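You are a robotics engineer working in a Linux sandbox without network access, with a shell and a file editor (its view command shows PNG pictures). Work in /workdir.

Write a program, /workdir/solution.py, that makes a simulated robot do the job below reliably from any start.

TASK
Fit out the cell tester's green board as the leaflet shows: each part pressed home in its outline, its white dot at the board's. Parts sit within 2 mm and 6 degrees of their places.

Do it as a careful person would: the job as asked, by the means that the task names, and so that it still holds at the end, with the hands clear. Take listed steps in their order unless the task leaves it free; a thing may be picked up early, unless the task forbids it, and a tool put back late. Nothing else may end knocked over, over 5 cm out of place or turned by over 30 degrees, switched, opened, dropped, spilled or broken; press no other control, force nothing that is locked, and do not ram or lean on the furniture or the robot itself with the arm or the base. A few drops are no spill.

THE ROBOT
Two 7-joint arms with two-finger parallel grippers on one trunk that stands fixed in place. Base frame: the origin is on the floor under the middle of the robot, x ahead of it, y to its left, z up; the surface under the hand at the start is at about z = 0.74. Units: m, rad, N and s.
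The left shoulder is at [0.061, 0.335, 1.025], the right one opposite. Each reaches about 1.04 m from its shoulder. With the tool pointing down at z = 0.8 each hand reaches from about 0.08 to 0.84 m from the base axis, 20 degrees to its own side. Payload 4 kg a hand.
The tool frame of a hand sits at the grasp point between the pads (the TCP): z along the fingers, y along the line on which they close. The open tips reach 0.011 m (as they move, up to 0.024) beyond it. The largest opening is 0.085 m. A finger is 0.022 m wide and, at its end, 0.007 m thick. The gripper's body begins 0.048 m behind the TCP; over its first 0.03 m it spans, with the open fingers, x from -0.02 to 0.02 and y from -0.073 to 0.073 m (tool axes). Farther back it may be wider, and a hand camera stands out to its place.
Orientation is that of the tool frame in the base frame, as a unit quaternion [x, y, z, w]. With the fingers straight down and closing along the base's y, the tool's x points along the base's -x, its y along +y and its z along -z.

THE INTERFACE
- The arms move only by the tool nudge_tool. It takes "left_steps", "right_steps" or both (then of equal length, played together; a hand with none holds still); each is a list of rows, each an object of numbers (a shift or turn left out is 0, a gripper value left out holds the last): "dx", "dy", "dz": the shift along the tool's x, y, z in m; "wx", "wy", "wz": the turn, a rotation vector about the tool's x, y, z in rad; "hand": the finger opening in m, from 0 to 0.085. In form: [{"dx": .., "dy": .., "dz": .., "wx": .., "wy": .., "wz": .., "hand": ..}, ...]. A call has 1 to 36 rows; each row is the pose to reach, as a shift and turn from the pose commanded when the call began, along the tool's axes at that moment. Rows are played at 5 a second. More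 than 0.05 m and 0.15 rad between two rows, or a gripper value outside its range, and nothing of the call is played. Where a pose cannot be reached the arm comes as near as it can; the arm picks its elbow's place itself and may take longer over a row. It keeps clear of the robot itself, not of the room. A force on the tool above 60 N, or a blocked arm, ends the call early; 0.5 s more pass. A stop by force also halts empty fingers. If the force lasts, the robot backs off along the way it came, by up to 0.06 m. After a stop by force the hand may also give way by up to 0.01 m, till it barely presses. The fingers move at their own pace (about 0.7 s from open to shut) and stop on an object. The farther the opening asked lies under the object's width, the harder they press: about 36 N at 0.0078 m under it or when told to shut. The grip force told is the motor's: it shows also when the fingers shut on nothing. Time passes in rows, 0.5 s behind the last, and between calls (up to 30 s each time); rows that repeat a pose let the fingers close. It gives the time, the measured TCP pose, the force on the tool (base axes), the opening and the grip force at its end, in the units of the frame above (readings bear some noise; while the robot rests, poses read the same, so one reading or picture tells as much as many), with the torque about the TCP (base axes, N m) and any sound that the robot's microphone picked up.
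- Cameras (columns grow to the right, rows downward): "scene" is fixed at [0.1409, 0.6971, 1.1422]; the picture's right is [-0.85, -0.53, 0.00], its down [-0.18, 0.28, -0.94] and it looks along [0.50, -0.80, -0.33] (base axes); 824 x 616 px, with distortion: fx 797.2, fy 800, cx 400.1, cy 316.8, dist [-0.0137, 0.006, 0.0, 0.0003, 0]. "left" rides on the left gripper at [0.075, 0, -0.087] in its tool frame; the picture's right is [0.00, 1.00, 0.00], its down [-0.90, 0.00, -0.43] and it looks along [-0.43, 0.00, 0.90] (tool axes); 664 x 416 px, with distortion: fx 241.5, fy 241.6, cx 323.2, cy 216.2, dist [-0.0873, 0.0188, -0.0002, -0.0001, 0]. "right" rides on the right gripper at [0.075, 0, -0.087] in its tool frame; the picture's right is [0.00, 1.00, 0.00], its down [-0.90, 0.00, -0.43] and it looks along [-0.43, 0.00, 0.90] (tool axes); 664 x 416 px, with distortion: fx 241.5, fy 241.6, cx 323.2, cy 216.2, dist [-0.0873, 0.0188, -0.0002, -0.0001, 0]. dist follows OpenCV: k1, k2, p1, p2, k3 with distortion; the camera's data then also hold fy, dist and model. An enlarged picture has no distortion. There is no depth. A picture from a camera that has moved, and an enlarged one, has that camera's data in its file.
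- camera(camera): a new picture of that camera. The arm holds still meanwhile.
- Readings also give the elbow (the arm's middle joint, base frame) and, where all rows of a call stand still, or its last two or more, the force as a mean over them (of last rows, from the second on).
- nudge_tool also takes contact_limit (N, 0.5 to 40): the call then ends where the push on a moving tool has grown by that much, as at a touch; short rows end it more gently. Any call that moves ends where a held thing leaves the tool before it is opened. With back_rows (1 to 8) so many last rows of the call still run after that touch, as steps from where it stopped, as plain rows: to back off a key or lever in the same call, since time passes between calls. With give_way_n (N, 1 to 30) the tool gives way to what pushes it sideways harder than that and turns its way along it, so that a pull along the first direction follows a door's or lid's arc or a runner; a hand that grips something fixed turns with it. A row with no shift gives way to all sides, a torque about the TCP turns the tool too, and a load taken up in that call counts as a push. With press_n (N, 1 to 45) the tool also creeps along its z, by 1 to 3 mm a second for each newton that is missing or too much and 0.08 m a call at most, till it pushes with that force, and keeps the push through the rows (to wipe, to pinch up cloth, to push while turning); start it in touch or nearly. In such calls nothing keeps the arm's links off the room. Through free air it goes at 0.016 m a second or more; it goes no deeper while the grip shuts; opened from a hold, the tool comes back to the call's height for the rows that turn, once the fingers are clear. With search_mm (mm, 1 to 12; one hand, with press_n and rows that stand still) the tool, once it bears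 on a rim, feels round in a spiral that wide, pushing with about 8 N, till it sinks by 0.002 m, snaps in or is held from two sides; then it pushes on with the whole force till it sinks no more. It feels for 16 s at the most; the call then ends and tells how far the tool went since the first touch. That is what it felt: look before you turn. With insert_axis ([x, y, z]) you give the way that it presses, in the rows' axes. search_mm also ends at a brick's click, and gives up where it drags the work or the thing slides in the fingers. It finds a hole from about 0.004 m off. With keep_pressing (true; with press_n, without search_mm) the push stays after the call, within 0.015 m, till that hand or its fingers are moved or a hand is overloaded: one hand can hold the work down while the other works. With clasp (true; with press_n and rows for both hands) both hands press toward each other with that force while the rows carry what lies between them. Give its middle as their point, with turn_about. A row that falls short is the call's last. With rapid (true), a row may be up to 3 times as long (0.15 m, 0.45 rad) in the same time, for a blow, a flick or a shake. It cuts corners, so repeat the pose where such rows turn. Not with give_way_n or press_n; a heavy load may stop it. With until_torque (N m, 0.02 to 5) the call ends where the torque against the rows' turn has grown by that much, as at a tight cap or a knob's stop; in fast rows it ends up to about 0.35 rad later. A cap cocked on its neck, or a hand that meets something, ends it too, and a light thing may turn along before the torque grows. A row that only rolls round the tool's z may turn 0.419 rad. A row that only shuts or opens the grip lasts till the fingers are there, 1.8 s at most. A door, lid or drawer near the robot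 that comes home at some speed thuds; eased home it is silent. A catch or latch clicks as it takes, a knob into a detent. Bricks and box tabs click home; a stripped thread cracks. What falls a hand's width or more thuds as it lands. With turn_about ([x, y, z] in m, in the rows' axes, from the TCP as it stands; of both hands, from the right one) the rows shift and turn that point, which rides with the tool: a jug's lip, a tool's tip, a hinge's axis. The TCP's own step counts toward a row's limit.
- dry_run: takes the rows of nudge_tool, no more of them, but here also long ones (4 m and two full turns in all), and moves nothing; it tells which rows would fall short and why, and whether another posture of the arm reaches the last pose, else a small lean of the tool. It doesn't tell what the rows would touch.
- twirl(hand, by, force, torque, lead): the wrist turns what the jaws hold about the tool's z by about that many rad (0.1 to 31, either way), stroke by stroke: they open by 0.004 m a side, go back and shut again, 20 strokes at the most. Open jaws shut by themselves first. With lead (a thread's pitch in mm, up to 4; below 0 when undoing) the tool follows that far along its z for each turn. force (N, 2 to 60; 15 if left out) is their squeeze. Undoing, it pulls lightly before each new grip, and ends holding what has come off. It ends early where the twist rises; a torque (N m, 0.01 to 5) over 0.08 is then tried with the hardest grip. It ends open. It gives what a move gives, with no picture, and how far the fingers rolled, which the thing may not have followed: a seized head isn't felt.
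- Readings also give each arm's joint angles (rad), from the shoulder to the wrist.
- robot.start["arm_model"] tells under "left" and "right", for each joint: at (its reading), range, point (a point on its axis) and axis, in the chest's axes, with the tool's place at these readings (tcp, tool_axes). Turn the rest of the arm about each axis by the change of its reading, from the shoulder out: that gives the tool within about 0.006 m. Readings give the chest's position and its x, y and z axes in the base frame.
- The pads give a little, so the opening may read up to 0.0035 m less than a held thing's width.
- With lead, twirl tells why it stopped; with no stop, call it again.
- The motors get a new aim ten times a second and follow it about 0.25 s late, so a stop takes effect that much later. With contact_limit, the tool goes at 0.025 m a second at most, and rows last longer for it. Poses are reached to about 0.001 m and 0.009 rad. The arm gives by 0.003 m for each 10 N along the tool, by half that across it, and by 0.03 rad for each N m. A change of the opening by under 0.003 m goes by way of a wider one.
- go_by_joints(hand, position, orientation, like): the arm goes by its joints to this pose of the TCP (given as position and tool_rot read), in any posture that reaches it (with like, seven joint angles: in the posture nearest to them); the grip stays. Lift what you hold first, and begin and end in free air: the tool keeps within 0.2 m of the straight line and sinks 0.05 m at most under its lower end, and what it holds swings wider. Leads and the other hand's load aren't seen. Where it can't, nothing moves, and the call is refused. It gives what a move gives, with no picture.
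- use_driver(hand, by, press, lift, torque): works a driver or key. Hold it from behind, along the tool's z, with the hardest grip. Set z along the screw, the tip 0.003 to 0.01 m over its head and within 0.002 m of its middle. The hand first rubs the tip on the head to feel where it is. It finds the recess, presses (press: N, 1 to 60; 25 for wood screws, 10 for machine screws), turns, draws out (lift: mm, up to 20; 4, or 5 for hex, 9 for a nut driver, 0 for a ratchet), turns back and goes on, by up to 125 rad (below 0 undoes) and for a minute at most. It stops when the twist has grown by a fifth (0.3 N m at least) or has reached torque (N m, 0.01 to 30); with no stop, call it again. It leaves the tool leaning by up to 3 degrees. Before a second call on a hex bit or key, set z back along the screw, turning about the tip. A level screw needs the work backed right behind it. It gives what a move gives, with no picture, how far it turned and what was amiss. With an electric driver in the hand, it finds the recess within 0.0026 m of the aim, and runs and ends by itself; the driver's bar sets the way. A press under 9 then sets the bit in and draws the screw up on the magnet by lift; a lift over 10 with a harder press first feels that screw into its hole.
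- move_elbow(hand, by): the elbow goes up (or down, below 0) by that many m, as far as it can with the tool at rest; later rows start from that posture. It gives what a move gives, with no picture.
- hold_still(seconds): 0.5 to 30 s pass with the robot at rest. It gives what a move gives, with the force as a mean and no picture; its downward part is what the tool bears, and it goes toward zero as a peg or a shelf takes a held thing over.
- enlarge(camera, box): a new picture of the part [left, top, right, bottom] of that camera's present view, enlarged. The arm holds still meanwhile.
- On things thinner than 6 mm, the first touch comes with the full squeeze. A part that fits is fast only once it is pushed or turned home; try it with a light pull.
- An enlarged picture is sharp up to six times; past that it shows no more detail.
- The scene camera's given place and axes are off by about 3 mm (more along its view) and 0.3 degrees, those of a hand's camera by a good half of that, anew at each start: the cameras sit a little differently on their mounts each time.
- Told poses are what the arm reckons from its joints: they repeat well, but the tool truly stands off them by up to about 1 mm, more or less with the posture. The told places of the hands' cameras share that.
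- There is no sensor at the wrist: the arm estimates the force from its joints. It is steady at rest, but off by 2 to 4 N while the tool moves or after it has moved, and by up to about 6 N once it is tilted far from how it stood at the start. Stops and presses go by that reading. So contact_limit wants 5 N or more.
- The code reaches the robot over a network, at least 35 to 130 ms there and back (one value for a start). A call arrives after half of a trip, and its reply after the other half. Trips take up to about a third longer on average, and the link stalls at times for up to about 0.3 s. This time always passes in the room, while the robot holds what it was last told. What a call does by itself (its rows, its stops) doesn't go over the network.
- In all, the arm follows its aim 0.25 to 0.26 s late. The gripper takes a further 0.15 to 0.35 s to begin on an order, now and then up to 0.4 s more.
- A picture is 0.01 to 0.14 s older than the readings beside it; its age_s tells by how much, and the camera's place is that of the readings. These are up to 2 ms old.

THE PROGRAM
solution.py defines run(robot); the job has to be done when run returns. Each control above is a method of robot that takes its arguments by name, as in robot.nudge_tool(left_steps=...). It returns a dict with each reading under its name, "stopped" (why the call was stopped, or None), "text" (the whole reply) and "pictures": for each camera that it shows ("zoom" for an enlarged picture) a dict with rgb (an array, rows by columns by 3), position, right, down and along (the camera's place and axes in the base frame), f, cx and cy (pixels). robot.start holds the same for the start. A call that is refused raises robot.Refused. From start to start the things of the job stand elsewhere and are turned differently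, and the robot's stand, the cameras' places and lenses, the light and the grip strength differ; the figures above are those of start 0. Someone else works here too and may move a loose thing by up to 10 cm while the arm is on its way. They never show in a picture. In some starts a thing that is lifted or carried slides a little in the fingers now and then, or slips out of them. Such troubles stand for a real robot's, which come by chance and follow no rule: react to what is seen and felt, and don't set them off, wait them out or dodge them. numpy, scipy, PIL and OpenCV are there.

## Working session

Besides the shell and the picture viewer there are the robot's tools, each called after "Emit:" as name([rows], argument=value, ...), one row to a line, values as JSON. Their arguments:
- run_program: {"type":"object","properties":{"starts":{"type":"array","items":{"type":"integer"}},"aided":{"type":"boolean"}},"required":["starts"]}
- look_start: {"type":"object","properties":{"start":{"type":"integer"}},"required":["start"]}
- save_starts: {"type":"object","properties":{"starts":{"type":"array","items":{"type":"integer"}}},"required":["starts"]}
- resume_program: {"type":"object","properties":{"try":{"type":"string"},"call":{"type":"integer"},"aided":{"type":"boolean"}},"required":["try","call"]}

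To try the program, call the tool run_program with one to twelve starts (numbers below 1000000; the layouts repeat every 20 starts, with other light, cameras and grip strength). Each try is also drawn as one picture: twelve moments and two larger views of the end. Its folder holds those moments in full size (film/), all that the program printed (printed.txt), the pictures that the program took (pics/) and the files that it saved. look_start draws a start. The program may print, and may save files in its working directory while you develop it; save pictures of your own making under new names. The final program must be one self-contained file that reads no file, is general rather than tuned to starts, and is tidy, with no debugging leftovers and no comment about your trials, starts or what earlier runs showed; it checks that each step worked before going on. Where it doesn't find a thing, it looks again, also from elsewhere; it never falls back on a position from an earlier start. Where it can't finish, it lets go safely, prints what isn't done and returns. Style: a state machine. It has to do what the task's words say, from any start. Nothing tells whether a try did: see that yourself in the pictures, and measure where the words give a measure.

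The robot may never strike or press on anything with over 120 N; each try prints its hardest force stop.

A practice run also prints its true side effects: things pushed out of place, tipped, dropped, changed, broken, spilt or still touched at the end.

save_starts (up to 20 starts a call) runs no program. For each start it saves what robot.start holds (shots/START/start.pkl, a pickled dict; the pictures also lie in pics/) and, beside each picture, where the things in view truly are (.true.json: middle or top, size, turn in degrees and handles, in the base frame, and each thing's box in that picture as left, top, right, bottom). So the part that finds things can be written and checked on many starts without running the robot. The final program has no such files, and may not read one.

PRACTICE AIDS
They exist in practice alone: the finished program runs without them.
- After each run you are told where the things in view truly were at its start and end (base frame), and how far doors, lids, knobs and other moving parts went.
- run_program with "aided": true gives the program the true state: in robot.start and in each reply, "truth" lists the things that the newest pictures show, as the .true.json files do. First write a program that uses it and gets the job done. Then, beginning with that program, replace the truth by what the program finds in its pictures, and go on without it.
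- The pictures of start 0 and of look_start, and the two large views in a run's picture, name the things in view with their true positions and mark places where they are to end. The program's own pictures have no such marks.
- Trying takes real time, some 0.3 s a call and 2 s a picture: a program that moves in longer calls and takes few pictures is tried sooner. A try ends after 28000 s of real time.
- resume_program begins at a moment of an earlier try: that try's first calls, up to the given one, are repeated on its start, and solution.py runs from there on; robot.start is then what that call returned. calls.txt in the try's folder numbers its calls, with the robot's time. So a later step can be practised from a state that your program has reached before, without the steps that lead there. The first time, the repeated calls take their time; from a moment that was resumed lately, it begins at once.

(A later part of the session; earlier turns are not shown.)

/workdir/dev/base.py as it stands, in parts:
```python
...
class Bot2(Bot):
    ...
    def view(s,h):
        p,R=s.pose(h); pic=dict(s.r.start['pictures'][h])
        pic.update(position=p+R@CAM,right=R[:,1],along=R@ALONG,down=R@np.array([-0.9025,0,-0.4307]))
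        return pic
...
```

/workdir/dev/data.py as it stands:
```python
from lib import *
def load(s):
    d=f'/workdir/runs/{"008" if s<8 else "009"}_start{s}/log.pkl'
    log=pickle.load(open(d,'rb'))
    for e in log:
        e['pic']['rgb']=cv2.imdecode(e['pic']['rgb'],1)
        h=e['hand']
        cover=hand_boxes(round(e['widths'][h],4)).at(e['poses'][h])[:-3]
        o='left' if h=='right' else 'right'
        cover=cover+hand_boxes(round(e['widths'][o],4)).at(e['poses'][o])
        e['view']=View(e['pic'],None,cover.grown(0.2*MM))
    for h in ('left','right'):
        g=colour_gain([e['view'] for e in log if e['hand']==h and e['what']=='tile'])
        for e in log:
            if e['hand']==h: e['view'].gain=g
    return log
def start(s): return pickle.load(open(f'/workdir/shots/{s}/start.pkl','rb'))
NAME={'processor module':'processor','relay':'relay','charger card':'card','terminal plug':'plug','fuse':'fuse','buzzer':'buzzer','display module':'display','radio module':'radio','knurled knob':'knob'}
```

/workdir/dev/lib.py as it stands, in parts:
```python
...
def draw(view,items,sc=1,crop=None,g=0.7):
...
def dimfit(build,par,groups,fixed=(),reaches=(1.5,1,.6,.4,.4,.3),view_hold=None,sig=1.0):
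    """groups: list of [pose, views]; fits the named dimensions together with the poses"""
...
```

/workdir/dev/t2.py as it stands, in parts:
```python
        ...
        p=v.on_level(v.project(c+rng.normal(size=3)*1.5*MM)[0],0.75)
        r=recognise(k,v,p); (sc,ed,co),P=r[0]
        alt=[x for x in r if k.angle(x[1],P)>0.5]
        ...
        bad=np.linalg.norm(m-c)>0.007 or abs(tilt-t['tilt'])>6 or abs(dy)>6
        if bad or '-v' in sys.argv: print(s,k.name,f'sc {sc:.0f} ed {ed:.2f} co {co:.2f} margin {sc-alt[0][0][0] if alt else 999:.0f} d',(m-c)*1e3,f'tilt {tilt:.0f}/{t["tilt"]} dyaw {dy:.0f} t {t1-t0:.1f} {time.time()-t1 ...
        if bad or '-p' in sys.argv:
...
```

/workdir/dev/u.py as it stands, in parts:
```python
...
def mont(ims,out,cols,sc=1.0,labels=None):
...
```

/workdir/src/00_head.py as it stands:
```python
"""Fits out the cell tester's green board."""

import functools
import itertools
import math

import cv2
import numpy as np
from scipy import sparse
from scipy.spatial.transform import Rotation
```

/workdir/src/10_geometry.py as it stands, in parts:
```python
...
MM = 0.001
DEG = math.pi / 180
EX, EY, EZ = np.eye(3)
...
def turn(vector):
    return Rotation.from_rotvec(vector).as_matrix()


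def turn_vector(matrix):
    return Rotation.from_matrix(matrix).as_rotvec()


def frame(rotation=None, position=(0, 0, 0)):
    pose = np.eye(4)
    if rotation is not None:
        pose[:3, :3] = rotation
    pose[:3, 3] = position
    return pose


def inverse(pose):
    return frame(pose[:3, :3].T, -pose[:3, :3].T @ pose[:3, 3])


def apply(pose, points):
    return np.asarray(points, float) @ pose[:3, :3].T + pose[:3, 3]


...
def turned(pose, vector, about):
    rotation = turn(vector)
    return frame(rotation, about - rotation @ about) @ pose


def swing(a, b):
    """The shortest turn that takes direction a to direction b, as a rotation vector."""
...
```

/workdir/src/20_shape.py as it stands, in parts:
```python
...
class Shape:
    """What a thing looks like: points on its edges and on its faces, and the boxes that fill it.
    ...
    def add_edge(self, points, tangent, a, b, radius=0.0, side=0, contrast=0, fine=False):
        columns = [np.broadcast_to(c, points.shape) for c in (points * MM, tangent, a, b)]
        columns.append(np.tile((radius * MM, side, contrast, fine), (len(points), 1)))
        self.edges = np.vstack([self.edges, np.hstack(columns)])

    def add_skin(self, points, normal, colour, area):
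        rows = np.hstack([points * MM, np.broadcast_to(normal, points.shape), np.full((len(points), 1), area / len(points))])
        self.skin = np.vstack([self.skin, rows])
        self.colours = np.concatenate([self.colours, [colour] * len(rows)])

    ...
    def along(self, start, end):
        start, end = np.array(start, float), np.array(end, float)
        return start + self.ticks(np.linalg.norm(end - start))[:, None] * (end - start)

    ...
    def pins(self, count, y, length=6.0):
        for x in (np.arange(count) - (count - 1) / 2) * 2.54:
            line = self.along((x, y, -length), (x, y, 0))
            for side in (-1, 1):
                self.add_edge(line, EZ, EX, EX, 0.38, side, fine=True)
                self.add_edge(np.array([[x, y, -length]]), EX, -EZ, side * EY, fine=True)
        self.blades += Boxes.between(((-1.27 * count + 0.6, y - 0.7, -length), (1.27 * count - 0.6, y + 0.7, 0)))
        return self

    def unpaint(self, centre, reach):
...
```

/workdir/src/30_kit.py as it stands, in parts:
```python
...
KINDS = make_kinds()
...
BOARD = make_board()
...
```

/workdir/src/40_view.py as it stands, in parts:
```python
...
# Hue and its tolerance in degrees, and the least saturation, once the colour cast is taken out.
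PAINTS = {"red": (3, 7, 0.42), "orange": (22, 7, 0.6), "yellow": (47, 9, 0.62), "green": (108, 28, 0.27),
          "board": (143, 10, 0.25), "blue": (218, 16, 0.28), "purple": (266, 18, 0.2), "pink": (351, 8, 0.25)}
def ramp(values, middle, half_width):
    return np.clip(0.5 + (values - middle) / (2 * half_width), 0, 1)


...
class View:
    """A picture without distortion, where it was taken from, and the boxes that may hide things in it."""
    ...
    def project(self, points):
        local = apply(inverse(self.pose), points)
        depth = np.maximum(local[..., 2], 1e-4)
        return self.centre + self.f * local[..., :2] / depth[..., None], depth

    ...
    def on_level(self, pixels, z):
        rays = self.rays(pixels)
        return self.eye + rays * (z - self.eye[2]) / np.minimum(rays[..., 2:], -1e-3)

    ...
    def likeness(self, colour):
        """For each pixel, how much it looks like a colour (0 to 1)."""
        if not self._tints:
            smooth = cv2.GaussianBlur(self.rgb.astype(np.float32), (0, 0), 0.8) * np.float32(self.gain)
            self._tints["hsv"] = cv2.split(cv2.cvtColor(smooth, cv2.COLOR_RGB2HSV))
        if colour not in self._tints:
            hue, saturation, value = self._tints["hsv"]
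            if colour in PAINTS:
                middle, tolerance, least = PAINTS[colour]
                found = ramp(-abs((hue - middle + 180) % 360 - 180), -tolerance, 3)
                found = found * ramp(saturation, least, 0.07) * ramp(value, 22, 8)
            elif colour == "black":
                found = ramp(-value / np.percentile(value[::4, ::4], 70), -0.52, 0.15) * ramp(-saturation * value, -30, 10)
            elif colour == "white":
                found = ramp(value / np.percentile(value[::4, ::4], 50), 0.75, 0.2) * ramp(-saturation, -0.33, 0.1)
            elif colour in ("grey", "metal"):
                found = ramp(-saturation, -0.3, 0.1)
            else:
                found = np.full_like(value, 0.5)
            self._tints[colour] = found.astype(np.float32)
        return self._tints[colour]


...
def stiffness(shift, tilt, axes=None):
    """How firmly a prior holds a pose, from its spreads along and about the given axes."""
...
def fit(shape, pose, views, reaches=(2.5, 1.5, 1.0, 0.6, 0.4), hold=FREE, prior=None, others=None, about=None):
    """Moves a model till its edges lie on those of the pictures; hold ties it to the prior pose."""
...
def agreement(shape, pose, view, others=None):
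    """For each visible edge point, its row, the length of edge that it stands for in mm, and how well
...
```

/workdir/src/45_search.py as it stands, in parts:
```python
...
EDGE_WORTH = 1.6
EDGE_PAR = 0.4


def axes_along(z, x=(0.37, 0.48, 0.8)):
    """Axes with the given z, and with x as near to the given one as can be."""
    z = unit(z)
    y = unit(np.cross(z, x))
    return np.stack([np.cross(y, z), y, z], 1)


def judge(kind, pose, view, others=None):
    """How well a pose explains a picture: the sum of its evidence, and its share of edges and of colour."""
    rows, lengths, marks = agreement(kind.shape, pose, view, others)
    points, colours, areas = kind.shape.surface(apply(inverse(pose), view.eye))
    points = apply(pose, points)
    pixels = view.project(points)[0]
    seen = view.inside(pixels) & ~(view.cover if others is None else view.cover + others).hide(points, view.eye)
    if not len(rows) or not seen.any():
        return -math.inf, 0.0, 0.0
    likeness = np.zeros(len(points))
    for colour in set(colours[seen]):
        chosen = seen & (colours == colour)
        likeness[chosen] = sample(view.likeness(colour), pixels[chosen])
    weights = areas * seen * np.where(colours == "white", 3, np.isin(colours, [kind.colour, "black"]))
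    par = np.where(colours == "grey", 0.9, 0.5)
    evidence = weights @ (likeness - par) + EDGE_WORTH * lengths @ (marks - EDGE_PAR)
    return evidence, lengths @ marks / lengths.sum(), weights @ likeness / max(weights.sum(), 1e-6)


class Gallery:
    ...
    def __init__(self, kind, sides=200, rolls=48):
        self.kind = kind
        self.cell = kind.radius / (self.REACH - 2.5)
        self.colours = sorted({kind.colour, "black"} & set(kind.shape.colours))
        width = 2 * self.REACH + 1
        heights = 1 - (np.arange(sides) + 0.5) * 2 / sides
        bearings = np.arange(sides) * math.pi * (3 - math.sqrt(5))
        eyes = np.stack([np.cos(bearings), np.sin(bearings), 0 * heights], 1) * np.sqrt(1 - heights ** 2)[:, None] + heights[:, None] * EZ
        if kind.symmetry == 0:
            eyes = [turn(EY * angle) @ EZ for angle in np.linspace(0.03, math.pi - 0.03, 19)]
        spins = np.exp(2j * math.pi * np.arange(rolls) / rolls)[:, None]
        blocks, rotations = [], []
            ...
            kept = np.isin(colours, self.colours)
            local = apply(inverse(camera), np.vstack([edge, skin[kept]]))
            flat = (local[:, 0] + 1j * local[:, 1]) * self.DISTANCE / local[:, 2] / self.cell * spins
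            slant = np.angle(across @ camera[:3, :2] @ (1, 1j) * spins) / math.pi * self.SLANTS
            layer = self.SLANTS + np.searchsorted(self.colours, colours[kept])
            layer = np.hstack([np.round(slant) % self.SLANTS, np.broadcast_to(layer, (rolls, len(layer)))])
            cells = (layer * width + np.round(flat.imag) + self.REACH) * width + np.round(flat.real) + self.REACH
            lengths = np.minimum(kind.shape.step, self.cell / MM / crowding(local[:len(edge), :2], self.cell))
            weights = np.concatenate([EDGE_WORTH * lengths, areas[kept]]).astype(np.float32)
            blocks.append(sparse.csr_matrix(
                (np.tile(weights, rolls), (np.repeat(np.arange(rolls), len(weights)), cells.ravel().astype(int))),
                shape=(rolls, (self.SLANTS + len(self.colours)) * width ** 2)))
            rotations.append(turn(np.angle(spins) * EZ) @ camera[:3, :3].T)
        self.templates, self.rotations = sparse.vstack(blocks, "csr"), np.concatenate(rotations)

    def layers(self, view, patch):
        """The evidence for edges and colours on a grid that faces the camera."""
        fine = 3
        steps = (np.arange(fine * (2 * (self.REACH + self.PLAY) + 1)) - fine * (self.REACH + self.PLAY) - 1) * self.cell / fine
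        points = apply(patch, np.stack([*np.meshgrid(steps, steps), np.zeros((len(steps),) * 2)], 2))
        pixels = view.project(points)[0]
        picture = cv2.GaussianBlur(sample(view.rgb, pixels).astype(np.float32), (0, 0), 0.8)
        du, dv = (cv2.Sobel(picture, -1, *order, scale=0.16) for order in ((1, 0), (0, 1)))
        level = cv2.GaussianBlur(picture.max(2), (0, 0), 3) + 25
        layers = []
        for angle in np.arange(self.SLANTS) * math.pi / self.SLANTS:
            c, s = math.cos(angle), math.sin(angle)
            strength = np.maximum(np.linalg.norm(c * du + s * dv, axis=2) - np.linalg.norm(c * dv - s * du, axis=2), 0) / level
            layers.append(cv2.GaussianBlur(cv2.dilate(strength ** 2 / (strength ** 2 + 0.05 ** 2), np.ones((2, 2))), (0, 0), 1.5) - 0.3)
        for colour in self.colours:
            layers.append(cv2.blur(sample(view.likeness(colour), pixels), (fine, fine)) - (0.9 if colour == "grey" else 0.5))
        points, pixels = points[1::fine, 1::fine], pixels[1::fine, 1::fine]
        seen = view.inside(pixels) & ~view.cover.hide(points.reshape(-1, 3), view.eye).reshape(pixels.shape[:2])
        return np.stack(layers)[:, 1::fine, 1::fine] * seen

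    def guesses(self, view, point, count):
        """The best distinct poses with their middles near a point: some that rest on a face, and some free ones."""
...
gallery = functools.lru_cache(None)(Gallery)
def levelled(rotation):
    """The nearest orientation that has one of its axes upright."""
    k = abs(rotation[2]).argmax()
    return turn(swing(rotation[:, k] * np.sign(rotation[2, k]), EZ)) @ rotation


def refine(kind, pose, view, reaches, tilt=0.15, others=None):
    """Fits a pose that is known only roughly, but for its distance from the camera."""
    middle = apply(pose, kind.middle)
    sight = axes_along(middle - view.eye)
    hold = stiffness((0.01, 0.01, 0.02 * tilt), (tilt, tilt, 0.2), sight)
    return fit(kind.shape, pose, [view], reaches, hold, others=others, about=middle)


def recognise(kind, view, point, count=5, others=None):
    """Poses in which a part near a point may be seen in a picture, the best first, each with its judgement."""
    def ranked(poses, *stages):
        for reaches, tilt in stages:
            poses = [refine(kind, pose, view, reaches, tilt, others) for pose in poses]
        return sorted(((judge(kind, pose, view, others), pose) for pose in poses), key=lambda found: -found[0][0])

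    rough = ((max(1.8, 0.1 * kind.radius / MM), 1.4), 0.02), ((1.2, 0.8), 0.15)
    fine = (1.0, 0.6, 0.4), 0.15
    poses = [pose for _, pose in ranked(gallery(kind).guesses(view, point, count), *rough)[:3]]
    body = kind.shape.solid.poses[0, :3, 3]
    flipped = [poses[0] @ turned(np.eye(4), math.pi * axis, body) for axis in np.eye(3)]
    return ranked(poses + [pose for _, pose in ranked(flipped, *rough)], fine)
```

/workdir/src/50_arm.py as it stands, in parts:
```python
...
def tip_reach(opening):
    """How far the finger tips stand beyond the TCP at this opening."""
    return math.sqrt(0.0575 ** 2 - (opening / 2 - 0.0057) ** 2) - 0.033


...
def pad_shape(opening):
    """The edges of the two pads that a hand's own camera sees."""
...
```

View /workdir/v/a.png

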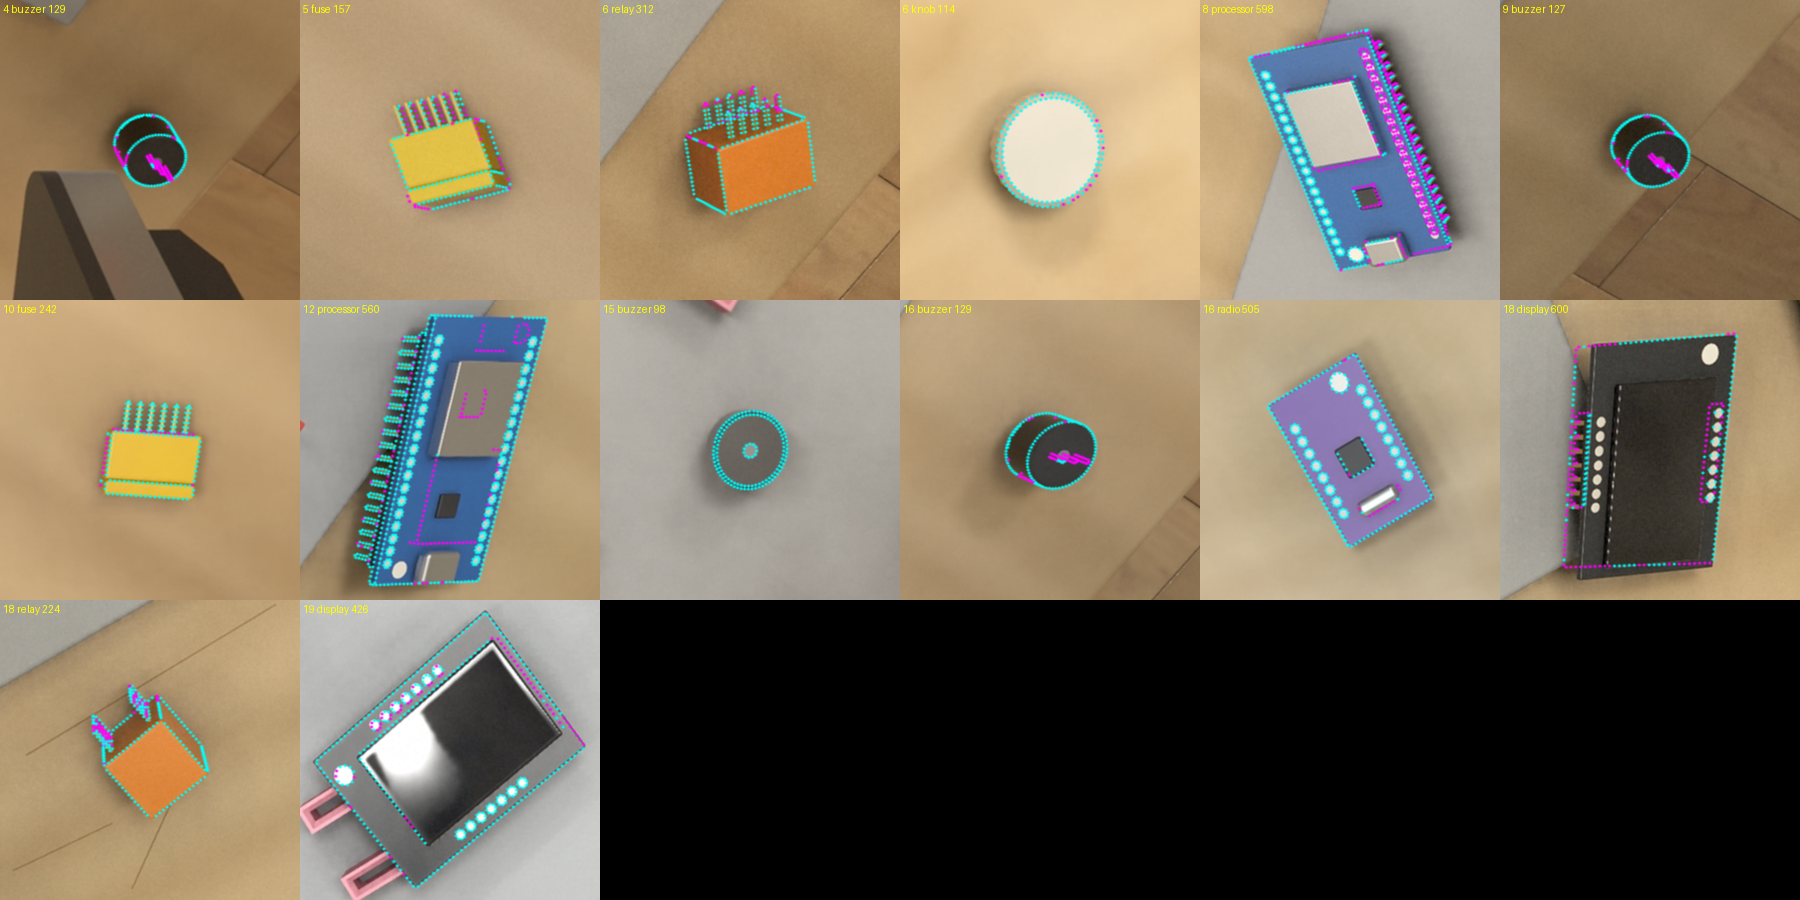

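```bash
cd /workdir && python - <<'E'
s=open('src/45_search.py').read()
s=s[:s.index("def recognise")]+'''def variants(kind, pose, view):
    """Poses that may be mistaken for this one: turned over, or tilted a little to the camera."""
    body = kind.shape.solid.poses[0, :3, 3]
    middle = apply(pose, body)
    across = axes_along(middle - view.eye, pose[:3, 0]).T[:2]
    spins = [*(math.pi * pose[:3, :3].T), *(0.14 * across), *(-0.14 * across), turn_vector(levelled(pose[:3, :3]) @ pose[:3, :3].T)]
    if kind.name == "relay":
        spins += [math.pi / 2 * pose[:3, 2], -math.pi / 2 * pose[:3, 2]]
    return [turned(pose, spin, middle) for spin in spins]


def recognise(kind, view, point, others=None):
    """Poses in which a loose part near a point may lie, the best first, each with its judgement."""
    def ranked(poses, *stages):
        found = []
        for pose in poses:
            for reaches, tilt in stages:
                pose = refine(kind, pose, view, reaches, tilt, others)
            evidence, edges, colour = judge(kind, pose, view, others)
            unusual = int(pose[2, 2] < -0.5) + int(abs(pose[2, :3]).max() < math.cos(0.1))
            found.append(Sighting(pose, evidence - 0.3 * kind.radius / MM * unusual, edges, colour))
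        return sorted(found, key=lambda sighting: -sighting.evidence)

    rough = ((max(1.8, 0.1 * kind.radius / MM), 1.4), 0.02), ((1.2, 0.8), 0.15)
    near, fine = ((1.0, 0.8), 0.02), ((0.8, 0.5, 0.4), 0.15)
    found = ranked([sighting.pose for sighting in ranked(gallery(kind).guesses(view, point, 5), *rough)[:4]], fine)
    for _ in range(3):
        best = found[0]
        if best.edges < 0.3:
            break
        found = sorted(found + ranked(variants(kind, best.pose, view), near, fine), key=lambda sighting: -sighting.evidence)
        if found[0].evidence < best.evidence + 0.05 * abs(best.evidence):
            break
    return found


'''
s=s.replace('''def axes_along''','''Sighting = collections.namedtuple("Sighting", "pose evidence edges colour")


def axes_along''',1).replace("EDGE_PAR = 0.4\n\n\n","EDGE_PAR = 0.4\n\n")
s=s.replace('''    weights = areas * seen * np.where(colours == "white", 3, np.isin(colours, [kind.colour, "black"]))
    par = np.where(colours == "grey", 0.9, 0.5)
''','''    weights = areas * seen * np.where(colours == "white", 2, colours != "brown")
    par = np.where(np.isin(colours, ["grey", "metal", "gold"]), 0.85, 0.5)
''')
open('src/45_search.py','w').write(s)
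s=open('src/20_shape.py').read()
s=s.replace('''side * EY, fine=True)
''','''side * EY, fine=True)
            for normal in (EX, -EX, EY, -EY):
                self.add_skin(line[::2], normal, "gold", 0.7 * length)
''')
open('src/20_shape.py','w').write(s)
s=open('src/40_view.py').read()
s=s.replace('''            else:
                found = np.full_like(value, 0.5)
''','''            else:
                found = ramp(-abs(hue - 40), -22, 6) * ramp(saturation * value, 14, 6)
''').replace("ramp(-saturation, -0.3, 0.1)","ramp(-saturation, -0.36, 0.1)")
open('src/40_view.py','w').write(s)
s=open('dev/t2.py').read()
s=s.replace("(sc,ed,co),P=r[0]","P,sc,ed,co=r[0]").replace("x[1],P","x.pose,P").replace("alt[0][0][0]","alt[0].evidence")
s=s.replace("        if bad or '-v'","        st.setdefault(k.name,[]).append((sc,ed,co,time.time()-t1))\n        if bad or '-v'").replace("ims=[];","st={};ims=[];")
s+="for k,a in st.items(): a=np.array(a); print(k,len(a),'min',a.min(0),'med',np.median(a,0))\n"
open('dev/t2.py','w').write(s)
E
sed -i 's/^import functools/import collections\nimport functools/' src/00_head.py
(python dev/t2.py processor,radio,fuse,knob > v/o1.txt; cp v/a.png v/b.png) & sleep 20; python dev/t2.py display,relay,buzzer,plug > v/o2.txt; wait; cat v/o1.txt v/o2.txt | cut -c1-130
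```

```text
5 fuse sc 165 ed 0.59 co 0.97 margin 7 d [-2.28 -1.86  5.42] tilt 94/86 dyaw 3 t 0.0 0.28 BAD
11 radio sc 470 ed 0.85 co 0.99 margin 137 d [ 2.99  1.29 -6.22] tilt 1/0 dyaw -0 t 0.0 0.44 BAD
2
processor 20 min [638.08   0.71   0.91   0.62] med [869.43   0.82   0.95   0.81]
fuse 20 min [135.32   0.59   0.88   0.24] med [221.42   0.8    0.96   0.28]
radio 23 min [385.71   0.76   0.91   0.38] med [443.33   0.84   0.98   0.48]
knob 20 min [61.    0.66  0.82  0.22] med [133.05   0.73   1.     0.25]
0 relay sc 296 ed 0.84 co 0.86 margin 0 d [ 0.48 -3.3  -3.29] tilt 90/90 dyaw -180 t 0.0 0.42 BAD
6 plug sc 299 ed 0.84 co 0.93 margin 60 d [-2.02 -0.38  6.81] tilt 90/90 dyaw -1 t 0.0 0.32 BAD
8 relay sc 253 ed 0.80 co 0.80 margin 1 d [-1.27  0.9  -0.73] tilt 89/90 dyaw -180 t 0.0 0.37 BAD
12 plug sc 235 ed 0.78 co 1.00 margin 66 d [  3.26   8.47 -12.39] tilt 93/90 dyaw 0 t 0.0 0.29 BAD
18 display sc 591 ed 0.57 co 0.93 margin 13 d [ 2.93  4.15 -5.64] tilt 158/14 dyaw -179 t 0.0 0.55 BAD
18 relay sc 232 ed 0.75 co 0.95 margin 2 d [2.09 2.04 2.36] tilt 90/90 dyaw -83 t 0.0 0.39 BAD
19 display sc 396 ed 0.82 co 0.67 margin 82 d [ 0.8  -0.06  2.49] tilt 10/2 dyaw 0 t 0.0 0.54 BAD
7
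relay 40 min [-18.17   0.73   0.24   0.28] med [225.7    0.87   0.84   0.34]
buzzer 20 min [97.74  0.62  0.63  0.36] med [128.27   0.74   0.93   0.38]
plug 45 min [179.3    0.67   0.73   0.27] med [270.67   0.85   0.92   0.32]
display 20 min [209.3    0.57   0.5    0.48] med [749.4    0.82   0.95   0.56]
```

```bash
cd /workdir && python - <<'E'
s=open('src/45_search.py').read()
s=s.replace('''        found = sorted(found + ranked(variants(kind, best.pose, view), near, fine), key=lambda sighting: -sighting.evidence)
''','''        poses = variants(kind, best.pose, view)
        found += ranked(poses, near, fine) + ranked(poses if best.edges < 0.7 else [], *rough, fine)
        found.sort(key=lambda sighting: -sighting.evidence)
''')
s=s.replace('''    across = axes_along(middle - view.eye, pose[:3, 0]).T[:2]
''','''    *across, sight = axes_along(middle - view.eye, pose[:3, 0]).T
    facing = -sight * np.sign(-sight @ pose[:3, 2])
''').replace('''*(0.14 * across), *(-0.14 * across), turn_vector(levelled(pose[:3, :3]) @ pose[:3, :3].T)]''','''*(sign * 0.14 * axis for axis in across for sign in (-1, 1)),
             2 * swing(pose[:3, 2], facing), turn_vector(levelled(pose[:3, :3]) @ pose[:3, :3].T)]''')
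open('src/45_search.py','w').write(s)
s=open('src/40_view.py').read()
s=s.replace('"orange": (22, 7, 0.6)','"orange": (21, 7.5, 0.5)')
open('src/40_view.py','w').write(s)
E
python dev/t2.py display,relay | cut -c1-130
python - <<'E'
import json,glob,numpy as np
for s in range(20):
    T={}
    for f in glob.glob(f'/workdir/shots/{s}/pics/*.true.json'):
        for t in json.load(open(f))['things']: T[t['name']]=t
    import pickle
    d=f'/workdir/runs/{"008" if s<8 else "009"}_start{s}/log.pkl'
    for e in pickle.load(open(d,'rb')):
        for t in e['truth'] or []: T[t['name']]=t
    b=T.get('green main board',{}).get('centre'); l=T.get('cell tester leaflet')
    print(s,b,l and (l['centre'],l['size'],l['yaw'],l['tilt']),[k for k in T if not any(w in k for w in ('module','relay','card','plug','fuse','buzzer','knob','board','cell tester'))])
E
```

```text
6 relay sc 319 ed 0.73 co 0.96 margin 0 d [-2.29  0.38 -0.09] tilt 90/90 dyaw 179 t 0.0 0.37 BAD
8 relay sc 231 ed 0.80 co 0.76 margin 2 d [-1.28  0.89 -0.71] tilt 90/90 dyaw -180 t 0.0 0.39 BAD
18 display sc 591 ed 0.57 co 0.93 margin 2 d [ 2.94  4.13 -5.55] tilt 158/14 dyaw 2 t 0.0 0.70 BAD
18 relay sc 234 ed 0.75 co 0.95 margin 2 d [2.09 2.04 2.36] tilt 90/90 dyaw -83 t 0.0 0.37 BAD
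19 display sc 396 ed 0.81 co 0.67 margin 85 d [ 0.8  -0.07  2.48] tilt 10/2 dyaw 0 t 0.0 0.50 BAD
5
relay 40 min [5.79 0.73 0.31 0.3 ] med [246.3    0.87   0.88   0.35]
display 20 min [203.83   0.57   0.5    0.5 ] med [749.38   0.83   0.95   0.59]
0 [0.7, -0.07, 0.759] None ['yellow lead']
1 [0.65, 0.03, 0.759] None ['yellow lead']
2 [0.65, -0.12, 0.759] None ['yellow lead']
3 [0.65, -0.12, 0.759] None ['yellow lead']
4 [0.7, 0.03, 0.759] ([0.954, 0.001, 0.873], [0.42, 0.193, 0.265], -106.0, 0) ['yellow lead']
5 [0.75, -0.12, 0.759] None ['yellow lead']
6 [0.65, -0.07, 0.759] None ['yellow lead']
7 [0.6, -0.02, 0.759] None ['yellow lead']
8 [0.65, 0.03, 0.759] None ['yellow lead']
9 [0.6, 0.03, 0.759] None ['yellow lead']
10 [0.6, -0.02, 0.759] None ['yellow lead']
11 [0.6, -0.07, 0.759] None ['yellow lead']
12 [0.6, -0.07, 0.759] None ['yellow lead']
13 [0.6, -0.07, 0.759] None ['yellow lead']
14 [0.65, 0.03, 0.759] ([0.931, 0.119, 0.873], [0.42, 0.193, 0.265], -89.0, 0) ['yellow lead']
15 [0.6, -0.07, 0.759] ([0.848, -0.039, 0.873], [0.42, 0.193, 0.265], -91.0, 0) ['yellow lead']
16 [0.65, -0.07, 0.759] None ['yellow lead']
17 [0.65, -0.07, 0.759] None ['yellow lead']
18 [0.6, 0.08, 0.759] None ['yellow lead']
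19 [0.65, -0.02, 0.759] None ['yellow lead']
```

```bash
cd /workdir && cat > dev/t3.py <<'E'
from data import *
ims=[]
for s,n in ((18,'display'),(19,'display'),(13,'relay'),(12,'relay'),(9,'relay'),(16,'relay')):
    for e in load(s):
        if e['what']=='part' and NAME.get(e['part']['name'])==n:
            k=KINDS[n]; v=e['view']; t=e['part']; c=np.array(t['centre']); p=v.on_level(v.project(c)[0],0.75)
            r=recognise(k,v,p)
            if n=='relay' and r[0].colour>0.6: continue
            print(s,n,r[0][1:],t['yaw'],t['tilt'])
            if n=='relay':
                px=v.project(apply(r[0].pose,(3*MM,5*MM,15*MM)))[0].astype(int); print([h[px[1],px[0]] for h in v._tints['hsv']])
            ims.append(draw(v,[(k.shape,r[0].pose)],1,(400,400)))
            if s==18:
                for a in range(0,360,90):
                    R=turn(turn(EZ*a*DEG)@EX*14*DEG)@turn(EZ*t['yaw']*DEG)
                    P=frame(R,c-R@k.middle); P=refine(k,refine(k,P,v,(3,2,1.4),0.02),v,(1.2,.8,.5,.4)); print(a,judge(k,P,v),np.degrees(np.arccos(P[2,2])))
                    if a==0 or judge(k,P,v)[0]>bs: bs,bp=judge(k,P,v)[0],P
                ims.append(draw(v,[(k.shape,bp)],1,(400,400)))
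mont(ims,'v/a.png',4)
E
python dev/t3.py
```

```text
18 display (np.float64(806.8663016449796), np.float64(0.8321454675885803), np.float64(0.9998749381483143)) -26.0 14
0 (np.float64(293.7161834335128), np.float64(0.300641939412663), np.float64(0.7931715209359979)) 3.357699553494928
90 (np.float64(371.6747449249603), np.float64(0.32090630118944385), np.float64(0.8646600340640779)) 10.136732866111194
180 (np.float64(336.8935981763148), np.float64(0.3184722419977044), np.float64(0.8394011299503167)) 12.24283360457896
270 (np.float64(328.00814016181255), np.float64(0.31156491044517026), np.float64(0.8126092909420346)) 7.5162577017765795
19 display (np.float64(398.7863213429991), np.float64(0.8144492346410014), np.float64(0.6696053116117474)) 98.0 2
12 relay (np.float64(22.57067088654903), np.float64(0.8252296874721465), np.float64(0.34576218718784074)) -1.0 0
[np.float32(31.316242), np.float32(0.5328736), np.float32(252.80666)]
16 relay (np.float64(49.36061750541762), np.float64(0.8950916619129956), np.float64(0.40964153768594946)) -63.0 0
[np.float32(31.053705), np.float32(0.6806955), np.float32(251.97289)]
```

View /workdir/v/a.png

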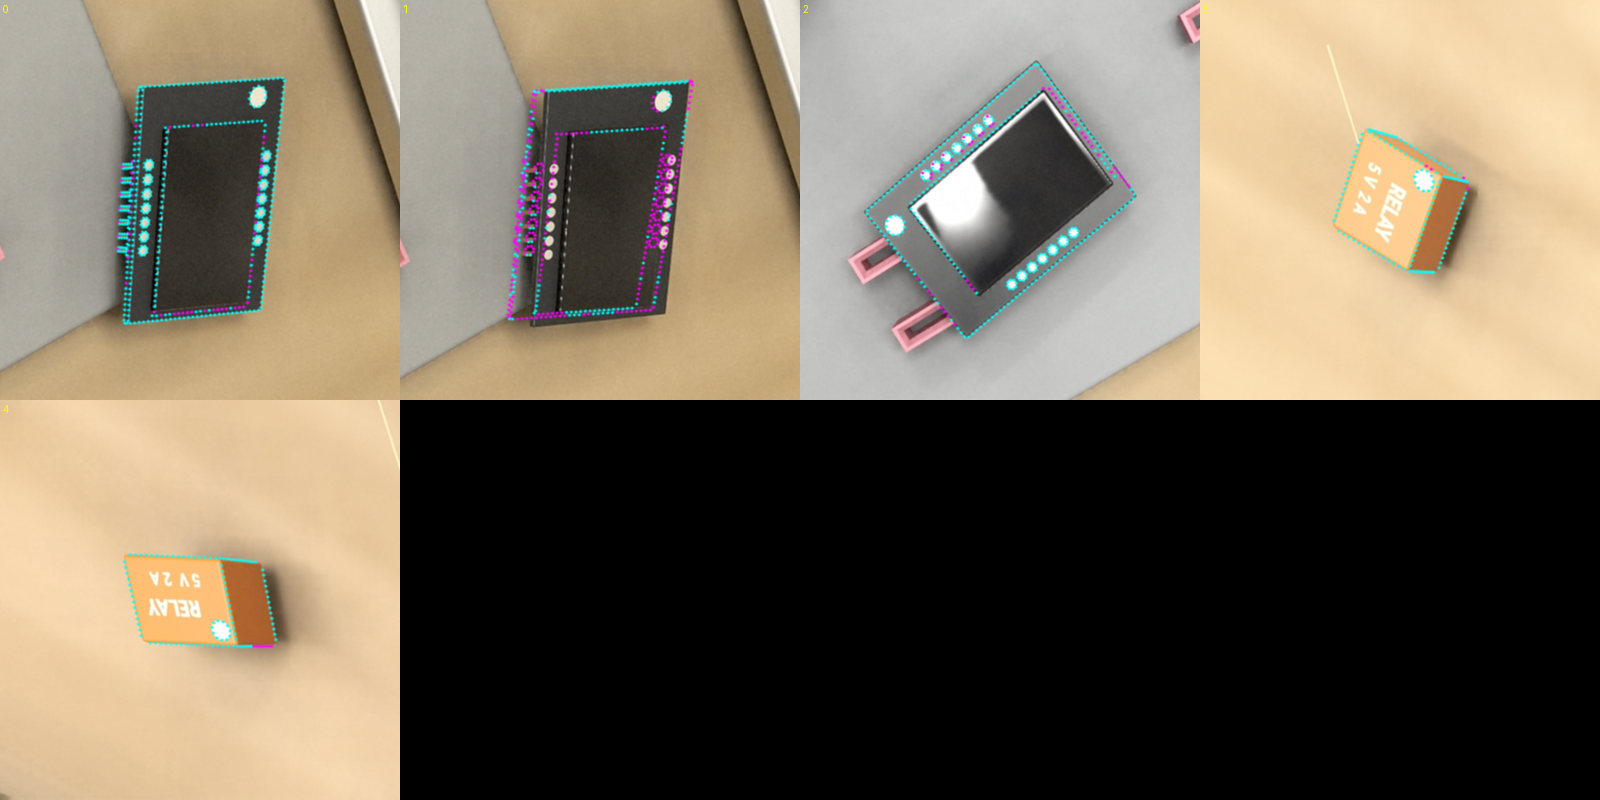

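```bash
cd /workdir && python - <<'E'
s=open('src/40_view.py').read()
s=s.replace('''        if not self._tints:
            smooth = cv2.GaussianBlur(self.rgb.astype(np.float32), (0, 0), 0.8) * np.float32(self.gain)
            self._tints["hsv"] = cv2.split(cv2.cvtColor(smooth, cv2.COLOR_RGB2HSV))
        if colour not in self._tints:
            hue, saturation, value = self._tints["hsv"]
''','''        if colour not in self._tints:
            smooth = cv2.GaussianBlur(self.rgb.astype(np.float32), (0, 0), 0.8)
            if colour == "orange":
                smooth[..., 0] *= 1 + 0.15 * ramp(smooth[..., 0], 246, 5)
            hue, saturation, value = cv2.split(cv2.cvtColor(smooth * np.float32(self.gain), cv2.COLOR_RGB2HSV))
''')
open('src/40_view.py','w').write(s)
s=open('src/45_search.py').read()
s=s.replace('sorted({kind.colour, "black"} & set','sorted({kind.colour, "black", "white"} & set')
s=s.replace("EDGE_WORTH * lengths, areas[kept]])","EDGE_WORTH * lengths, (areas * np.where(colours == \"white\", 2, 1))[kept]])")
s=s.replace('''- (0.9 if colour == "grey" else 0.5))''','''- {"grey": 0.85, "white": 0.35}.get(colour, 0.5))''')
open('src/45_search.py','w').write(s)
E
cat > dev/t4.py <<'E'
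from data import *
ims=[];E=[]
for s in range(20):
    log=load(s); B=[t for e in log for t in e['truth'] or [] if 'green main' in t['name']][0]['centre']
    B=frame(turn(-EZ*90*DEG),(B[0],B[1],0.7616))
    for h in ('left','right'):
        e=[e for e in log if e['what']=='fingers' and e['hand']==h][0]
        T=e['poses'][h]; w=e['widths'][h]; v=View(e['pic']); sh=pad_shape(w)
        F=fit(sh,T,[v],(4,2.5,1.5,1,.6,.4),stiffness(0.003,0.004,T[:3,:3]))
        rows,l,m=agreement(sh,F,v)
        mount=inverse(v.pose)@T@inverse(F)@v.pose
        D=inverse(T)@F
        out=[]
        for e2 in log:
            if e2['what']=='board' and e2['hand']==h:
                for M in (None,mount):
                    v2=View(e2['pic'],M,e2['view'].cover)
                    P=fit(BOARD,B,[v2],(6,4,2.5,1.5,1,.6)); out.append(np.r_[(P-B)[:3,3]*1e3,turn_vector(P[:3,:3]@B[:3,:3].T)/DEG])
                E.append(out[-2:])
        if s<4: print(s,h,w,D[:3,3]*1e3,turn_vector(D[:3,:3])/DEG,round(m.mean(),2),out[0][:3],out[1][:3])
        if s in (0,1,5): ims.append(draw(v,[(sh,F)]))
E=np.array(E); print(E.mean(0),E.std(0),abs(E).max(0),sep='\n')
mont(ims,'v/a.png',3,0.9)
E
python dev/t4.py
```

```text
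0 left 0.0604 [ 2.14 -0.13  0.9 ] [ 0.08  0.13 -0.05] 0.85 [-0.51 -2.33  0.1 ] [-1.22 -0.04  0.91]
0 right 0.0604 [ 0.32 -1.19  0.26] [ 0.18  0.02 -0.25] 0.69 [-2.11 -1.3  -2.13] [-0.63 -2.09 -1.75]
1 left 0.0605 [ 0.91 -1.07  0.19] [-0.03 -0.07 -0.  ] 0.61 [ 2.5  -0.93 -0.77] [ 1.29 -0.57 -0.54]
1 right 0.0605 [-1.16  0.61  0.83] [ 0.07  0.09 -0.08] 0.91 [ 0.3  -0.54 -0.12] [0.2  0.46 0.73]
2 left 0.0604 [ 0.99  1.36 -4.95] [0.02 0.   0.07] 0.68 [-1.89  1.08  2.71] [-0.98  2.49 -2.25]
2 right 0.0604 [ 0.43 -1.14  0.49] [-0.03  0.   -0.03] 0.89 [-1.43  1.26  0.33] [-0.57  0.46  0.79]
3 left 0.0605 [ 2.11  1.21 -2.26] [-0.04 -0.1   0.11] 0.67 [-2.1   0.79  1.03] [-1.54  3.1  -1.17]
3 right 0.0605 [ 0.12 -0.3   2.8 ] [-0.04  0.01 -0.08] 0.9 [-1.15  1.49 -2.16] [-0.97  1.22  0.6 ]
[[-0.01  0.25  0.19  0.03 -0.08  0.  ]
 [-0.13  0.41  0.07  0.06 -0.05  0.01]]
[[1.23 1.42 1.95 0.15 0.31 0.14]
 [1.27 1.36 1.4  0.36 0.32 0.16]]
[[2.77 4.06 5.13 0.52 1.77 0.38]
 [2.59 3.7  6.84 2.22 1.53 0.62]]
```

View /workdir/v/a.png

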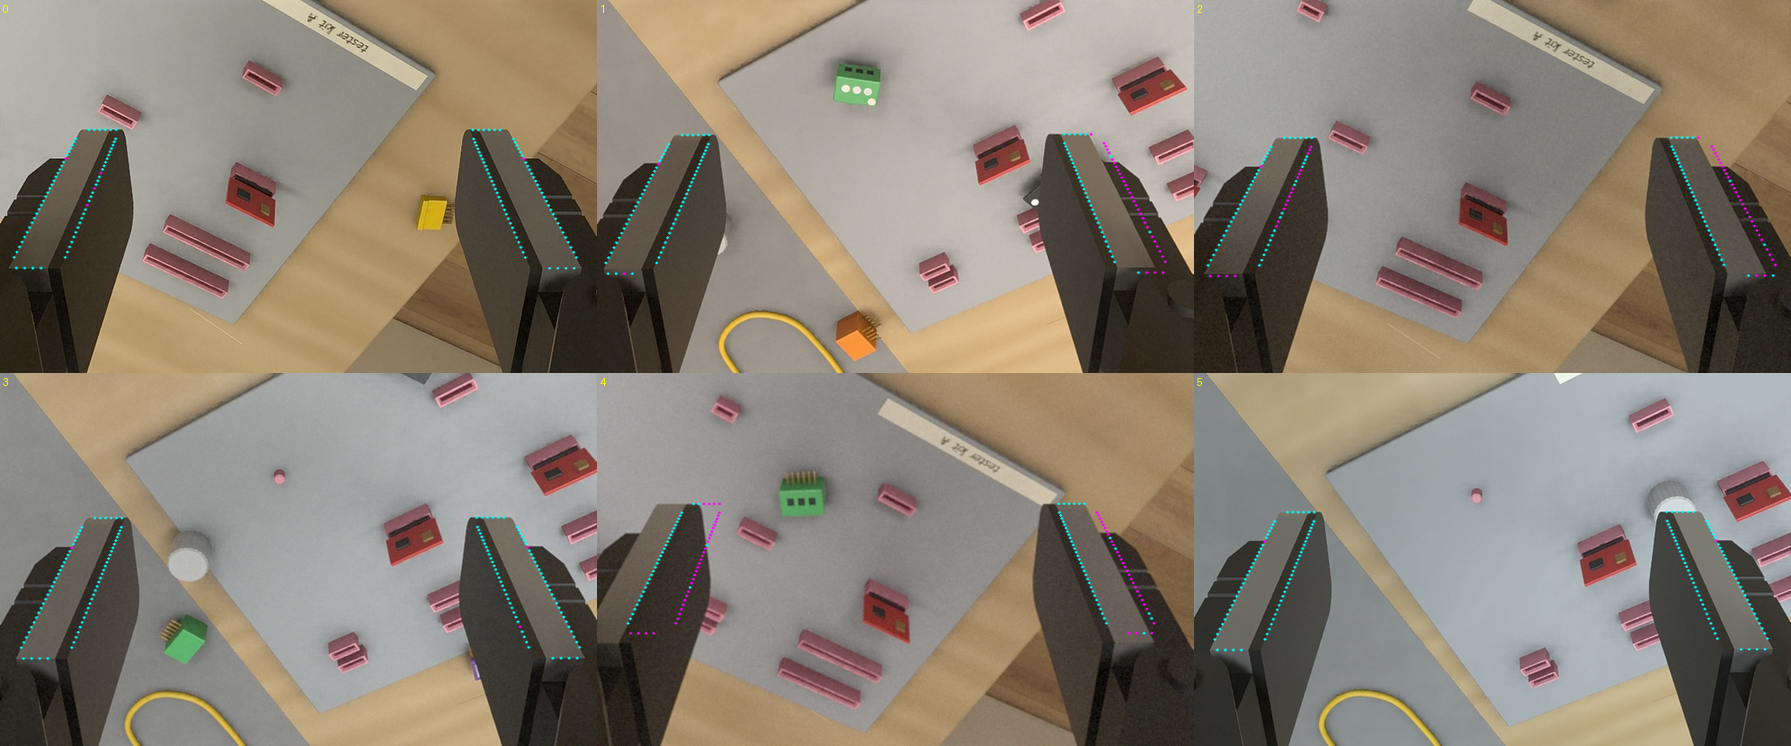

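```bash
cd /workdir && cat > dev/t4.py <<'E'
from data import *
def build(p,opening=0.0604):
    w, tip = opening / 2 / MM, tip_reach(opening) / MM
    shape = Shape()
    for side in (-1, 1):
        for x, y, a, b in ((11, w+p['w0'], EX, -EY), (11, w + p['w1'], EX, EX), (11, w + p['w2'], EX, EY), (-p['far'], w+p['w0'], -EX, -EY)):
            shape.add_edge(shape.along((x, side * y, tip - 36), (x, side * y, tip - 6)), EZ, a, b * (1, side, 1))
        shape.add_edge(shape.along((11-p['r'], side * (w + 0.5), tip - p['r']), (11-p['r'], side * (w + 6.2), tip - p['r'])), EY, EX, EZ, p['r'])
        shape.add_edge(shape.along((11, side * (w + 2), tip - p['L']), (11, side * (w + 6.2), tip - p['L'])), EY, EX, -EZ)
        shape.add_edge(shape.along((-6, side * (w+p['w0']), tip+p['t']), (5, side * (w+p['w0']), tip+p['t'])), EX, EZ, -side*EY)
    return shape
par=dict(w0=0,w1=1.7,w2=6.7,far=11,r=5,L=37.5,t=0)
G=[];info=[]
for s in range(20):
    log=load(s)
    for h in ('left','right'):
        e=[e for e in log if e['what']=='fingers' and e['hand']==h][0]
        T=e['poses'][h]; w=e['widths'][h]; v=View(e['pic']); sh=build(par,w)
        H=stiffness(0.003,0.004,T[:3,:3])
        c=[fit(sh,T@frame(None,np.array(d)*MM),[v],(2,1.4,1,.6,.4),H,T) for d in itertools.product((-1.5,1.5),(-2,0,2),(-1.5,1.5))]
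        F=max(c,key=lambda F:agreement(sh,F,v)[2].mean())
        G.append([F,[v],H,T]); info.append((s,h,e,log))
par=dimfit(build,par,G,reaches=(.6,.5,.4,.4,.3,.3))
sh=build(par); ims=[];E=[];Ds=[]
for (F,(v,),H,T),(s,h,e,log) in zip(G,info):
    B=[t for e in log for t in e['truth'] or [] if 'green main' in t['name']][0]['centre']
    B=frame(turn(-EZ*90*DEG),(B[0],B[1],0.7616))
    mount=inverse(v.pose)@T@inverse(F)@v.pose; D=inverse(T)@F; Ds.append(np.r_[D[:3,3]*1e3,agreement(sh,F,v)[2].mean()])
    for e2 in log:
        if e2['what']=='board' and e2['hand']==h:
            out=[]
            for M in (None,mount):
                v2=View(e2['pic'],M,e2['view'].cover)
                P=fit(BOARD,B,[v2],(6,4,2.5,2,1.5,1,.6)); out.append(np.r_[(P-B)[:3,3]*1e3,turn_vector(P[:3,:3]@B[:3,:3].T)/DEG,agreement(BOARD,P,v2)[2].mean()])
            E.append(out)
    if s in (0,1,5): ims.append(draw(v,[(sh,F)]))
E=np.array(E); print(E.mean(0),E.std(0),abs(E).max(0),E.min(0),sep='\n'); Ds=np.array(Ds); print(Ds.mean(0),Ds.std(0),Ds.min(0),Ds.max(0))
mont(ims,'v/a.png',3,0.9)
E
python dev/t4.py
```

```text
w0=5.43? w1=7.54? w2=13.35? far=14.58? r=-3.48? L=37.57? t=5.68?  rms 0.054
[[-0.02  0.25  0.19  0.03 -0.09 -0.    0.74]
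 [ 0.05  0.52 -0.16  0.02 -0.14  0.02  0.75]]
[[1.24 1.42 1.94 0.16 0.28 0.16 0.06]
 [1.23 1.31 1.03 0.13 0.14 0.14 0.03]]
[[2.77 4.06 5.13 0.54 1.71 0.58 0.8 ]
 [2.57 3.22 3.32 0.28 0.62 0.46 0.8 ]]
[[-2.68 -4.06 -5.13 -0.29 -0.39 -0.58  0.37]
 [-2.57 -3.22 -2.09 -0.25 -0.62 -0.23  0.56]]
[ 0.04 -0.   -0.32  0.08] [1.13 1.48 1.29 0.02] [-1.74 -3.35 -2.88  0.04] [2.74 2.65 3.29 0.13]
```

View /workdir/v/a.png

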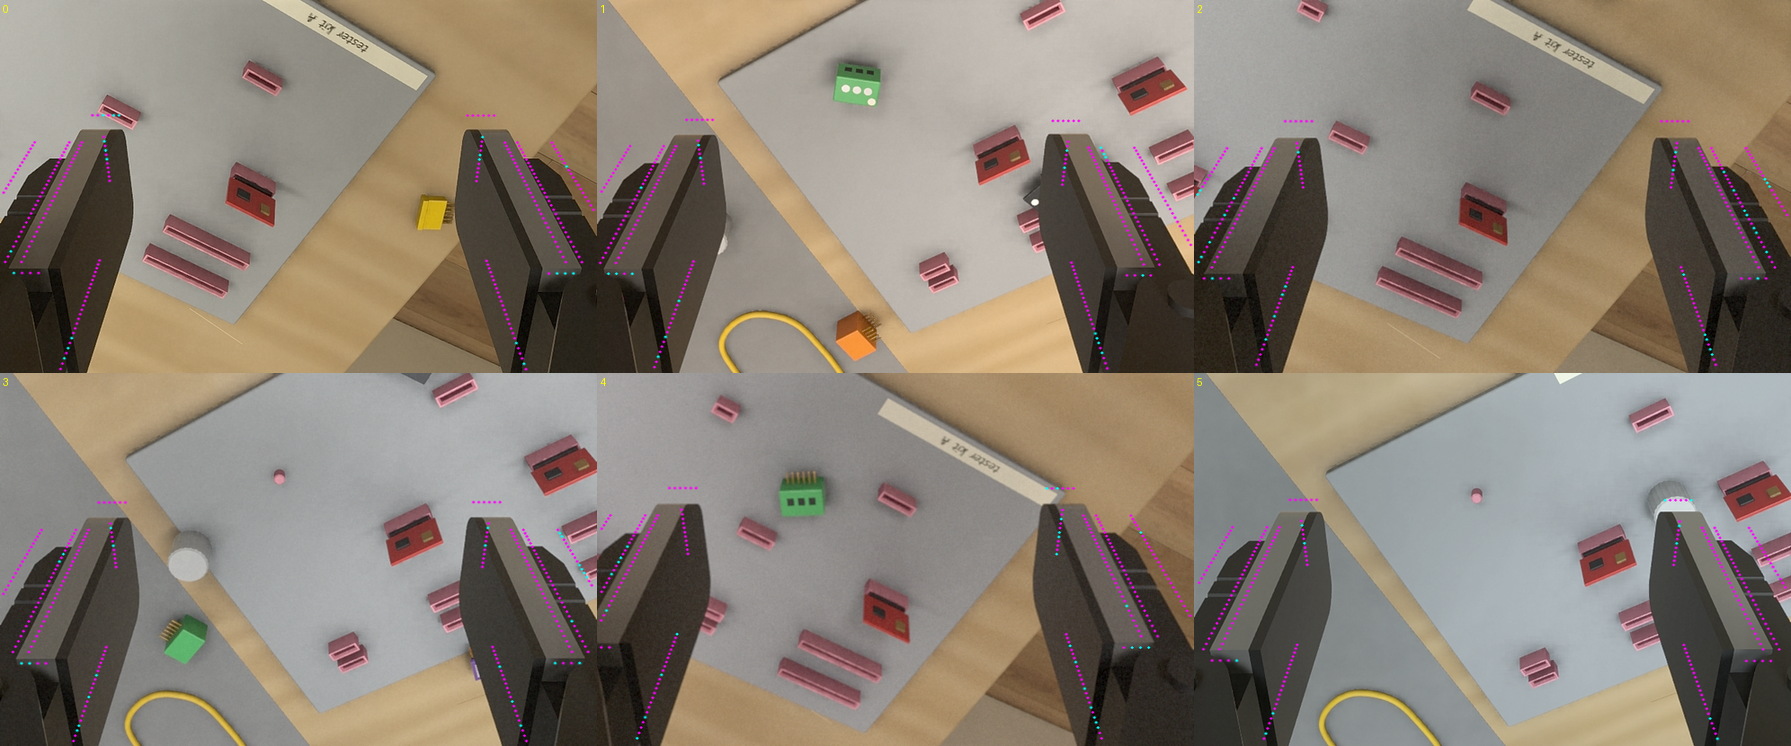

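```bash
cd /workdir && sed -i "s/par=dimfit(build,par,G,reaches=(.6,.5,.4,.4,.3,.3))/par=dimfit(build,par,G,fixed=('w0','r','far','L'),reaches=(.6,.5,.4,.4),sig=0.05)/" dev/t4.py && python dev/t4.py
```

```text
w1=1.56 w2=6.60 t=0.00  rms 0.022
[[-0.02  0.25  0.19  0.03 -0.09 -0.    0.74]
 [ 0.01  0.47  0.47 -0.   -0.13  0.02  0.75]]
[[1.24 1.42 1.94 0.16 0.28 0.16 0.06]
 [1.19 1.25 0.55 0.12 0.13 0.09 0.02]]
[[2.77 4.06 5.13 0.54 1.71 0.58 0.8 ]
 [2.71 3.25 1.77 0.23 0.43 0.3  0.8 ]]
[[-2.68 -4.06 -5.13 -0.29 -0.39 -0.58  0.37]
 [-2.69 -2.8  -1.16 -0.21 -0.43 -0.17  0.69]]
[0.1  0.01 0.34 0.94] [1.13 1.51 1.96 0.02] [-1.49 -3.37 -4.4   0.88] [2.91 2.82 5.51 0.97]
```

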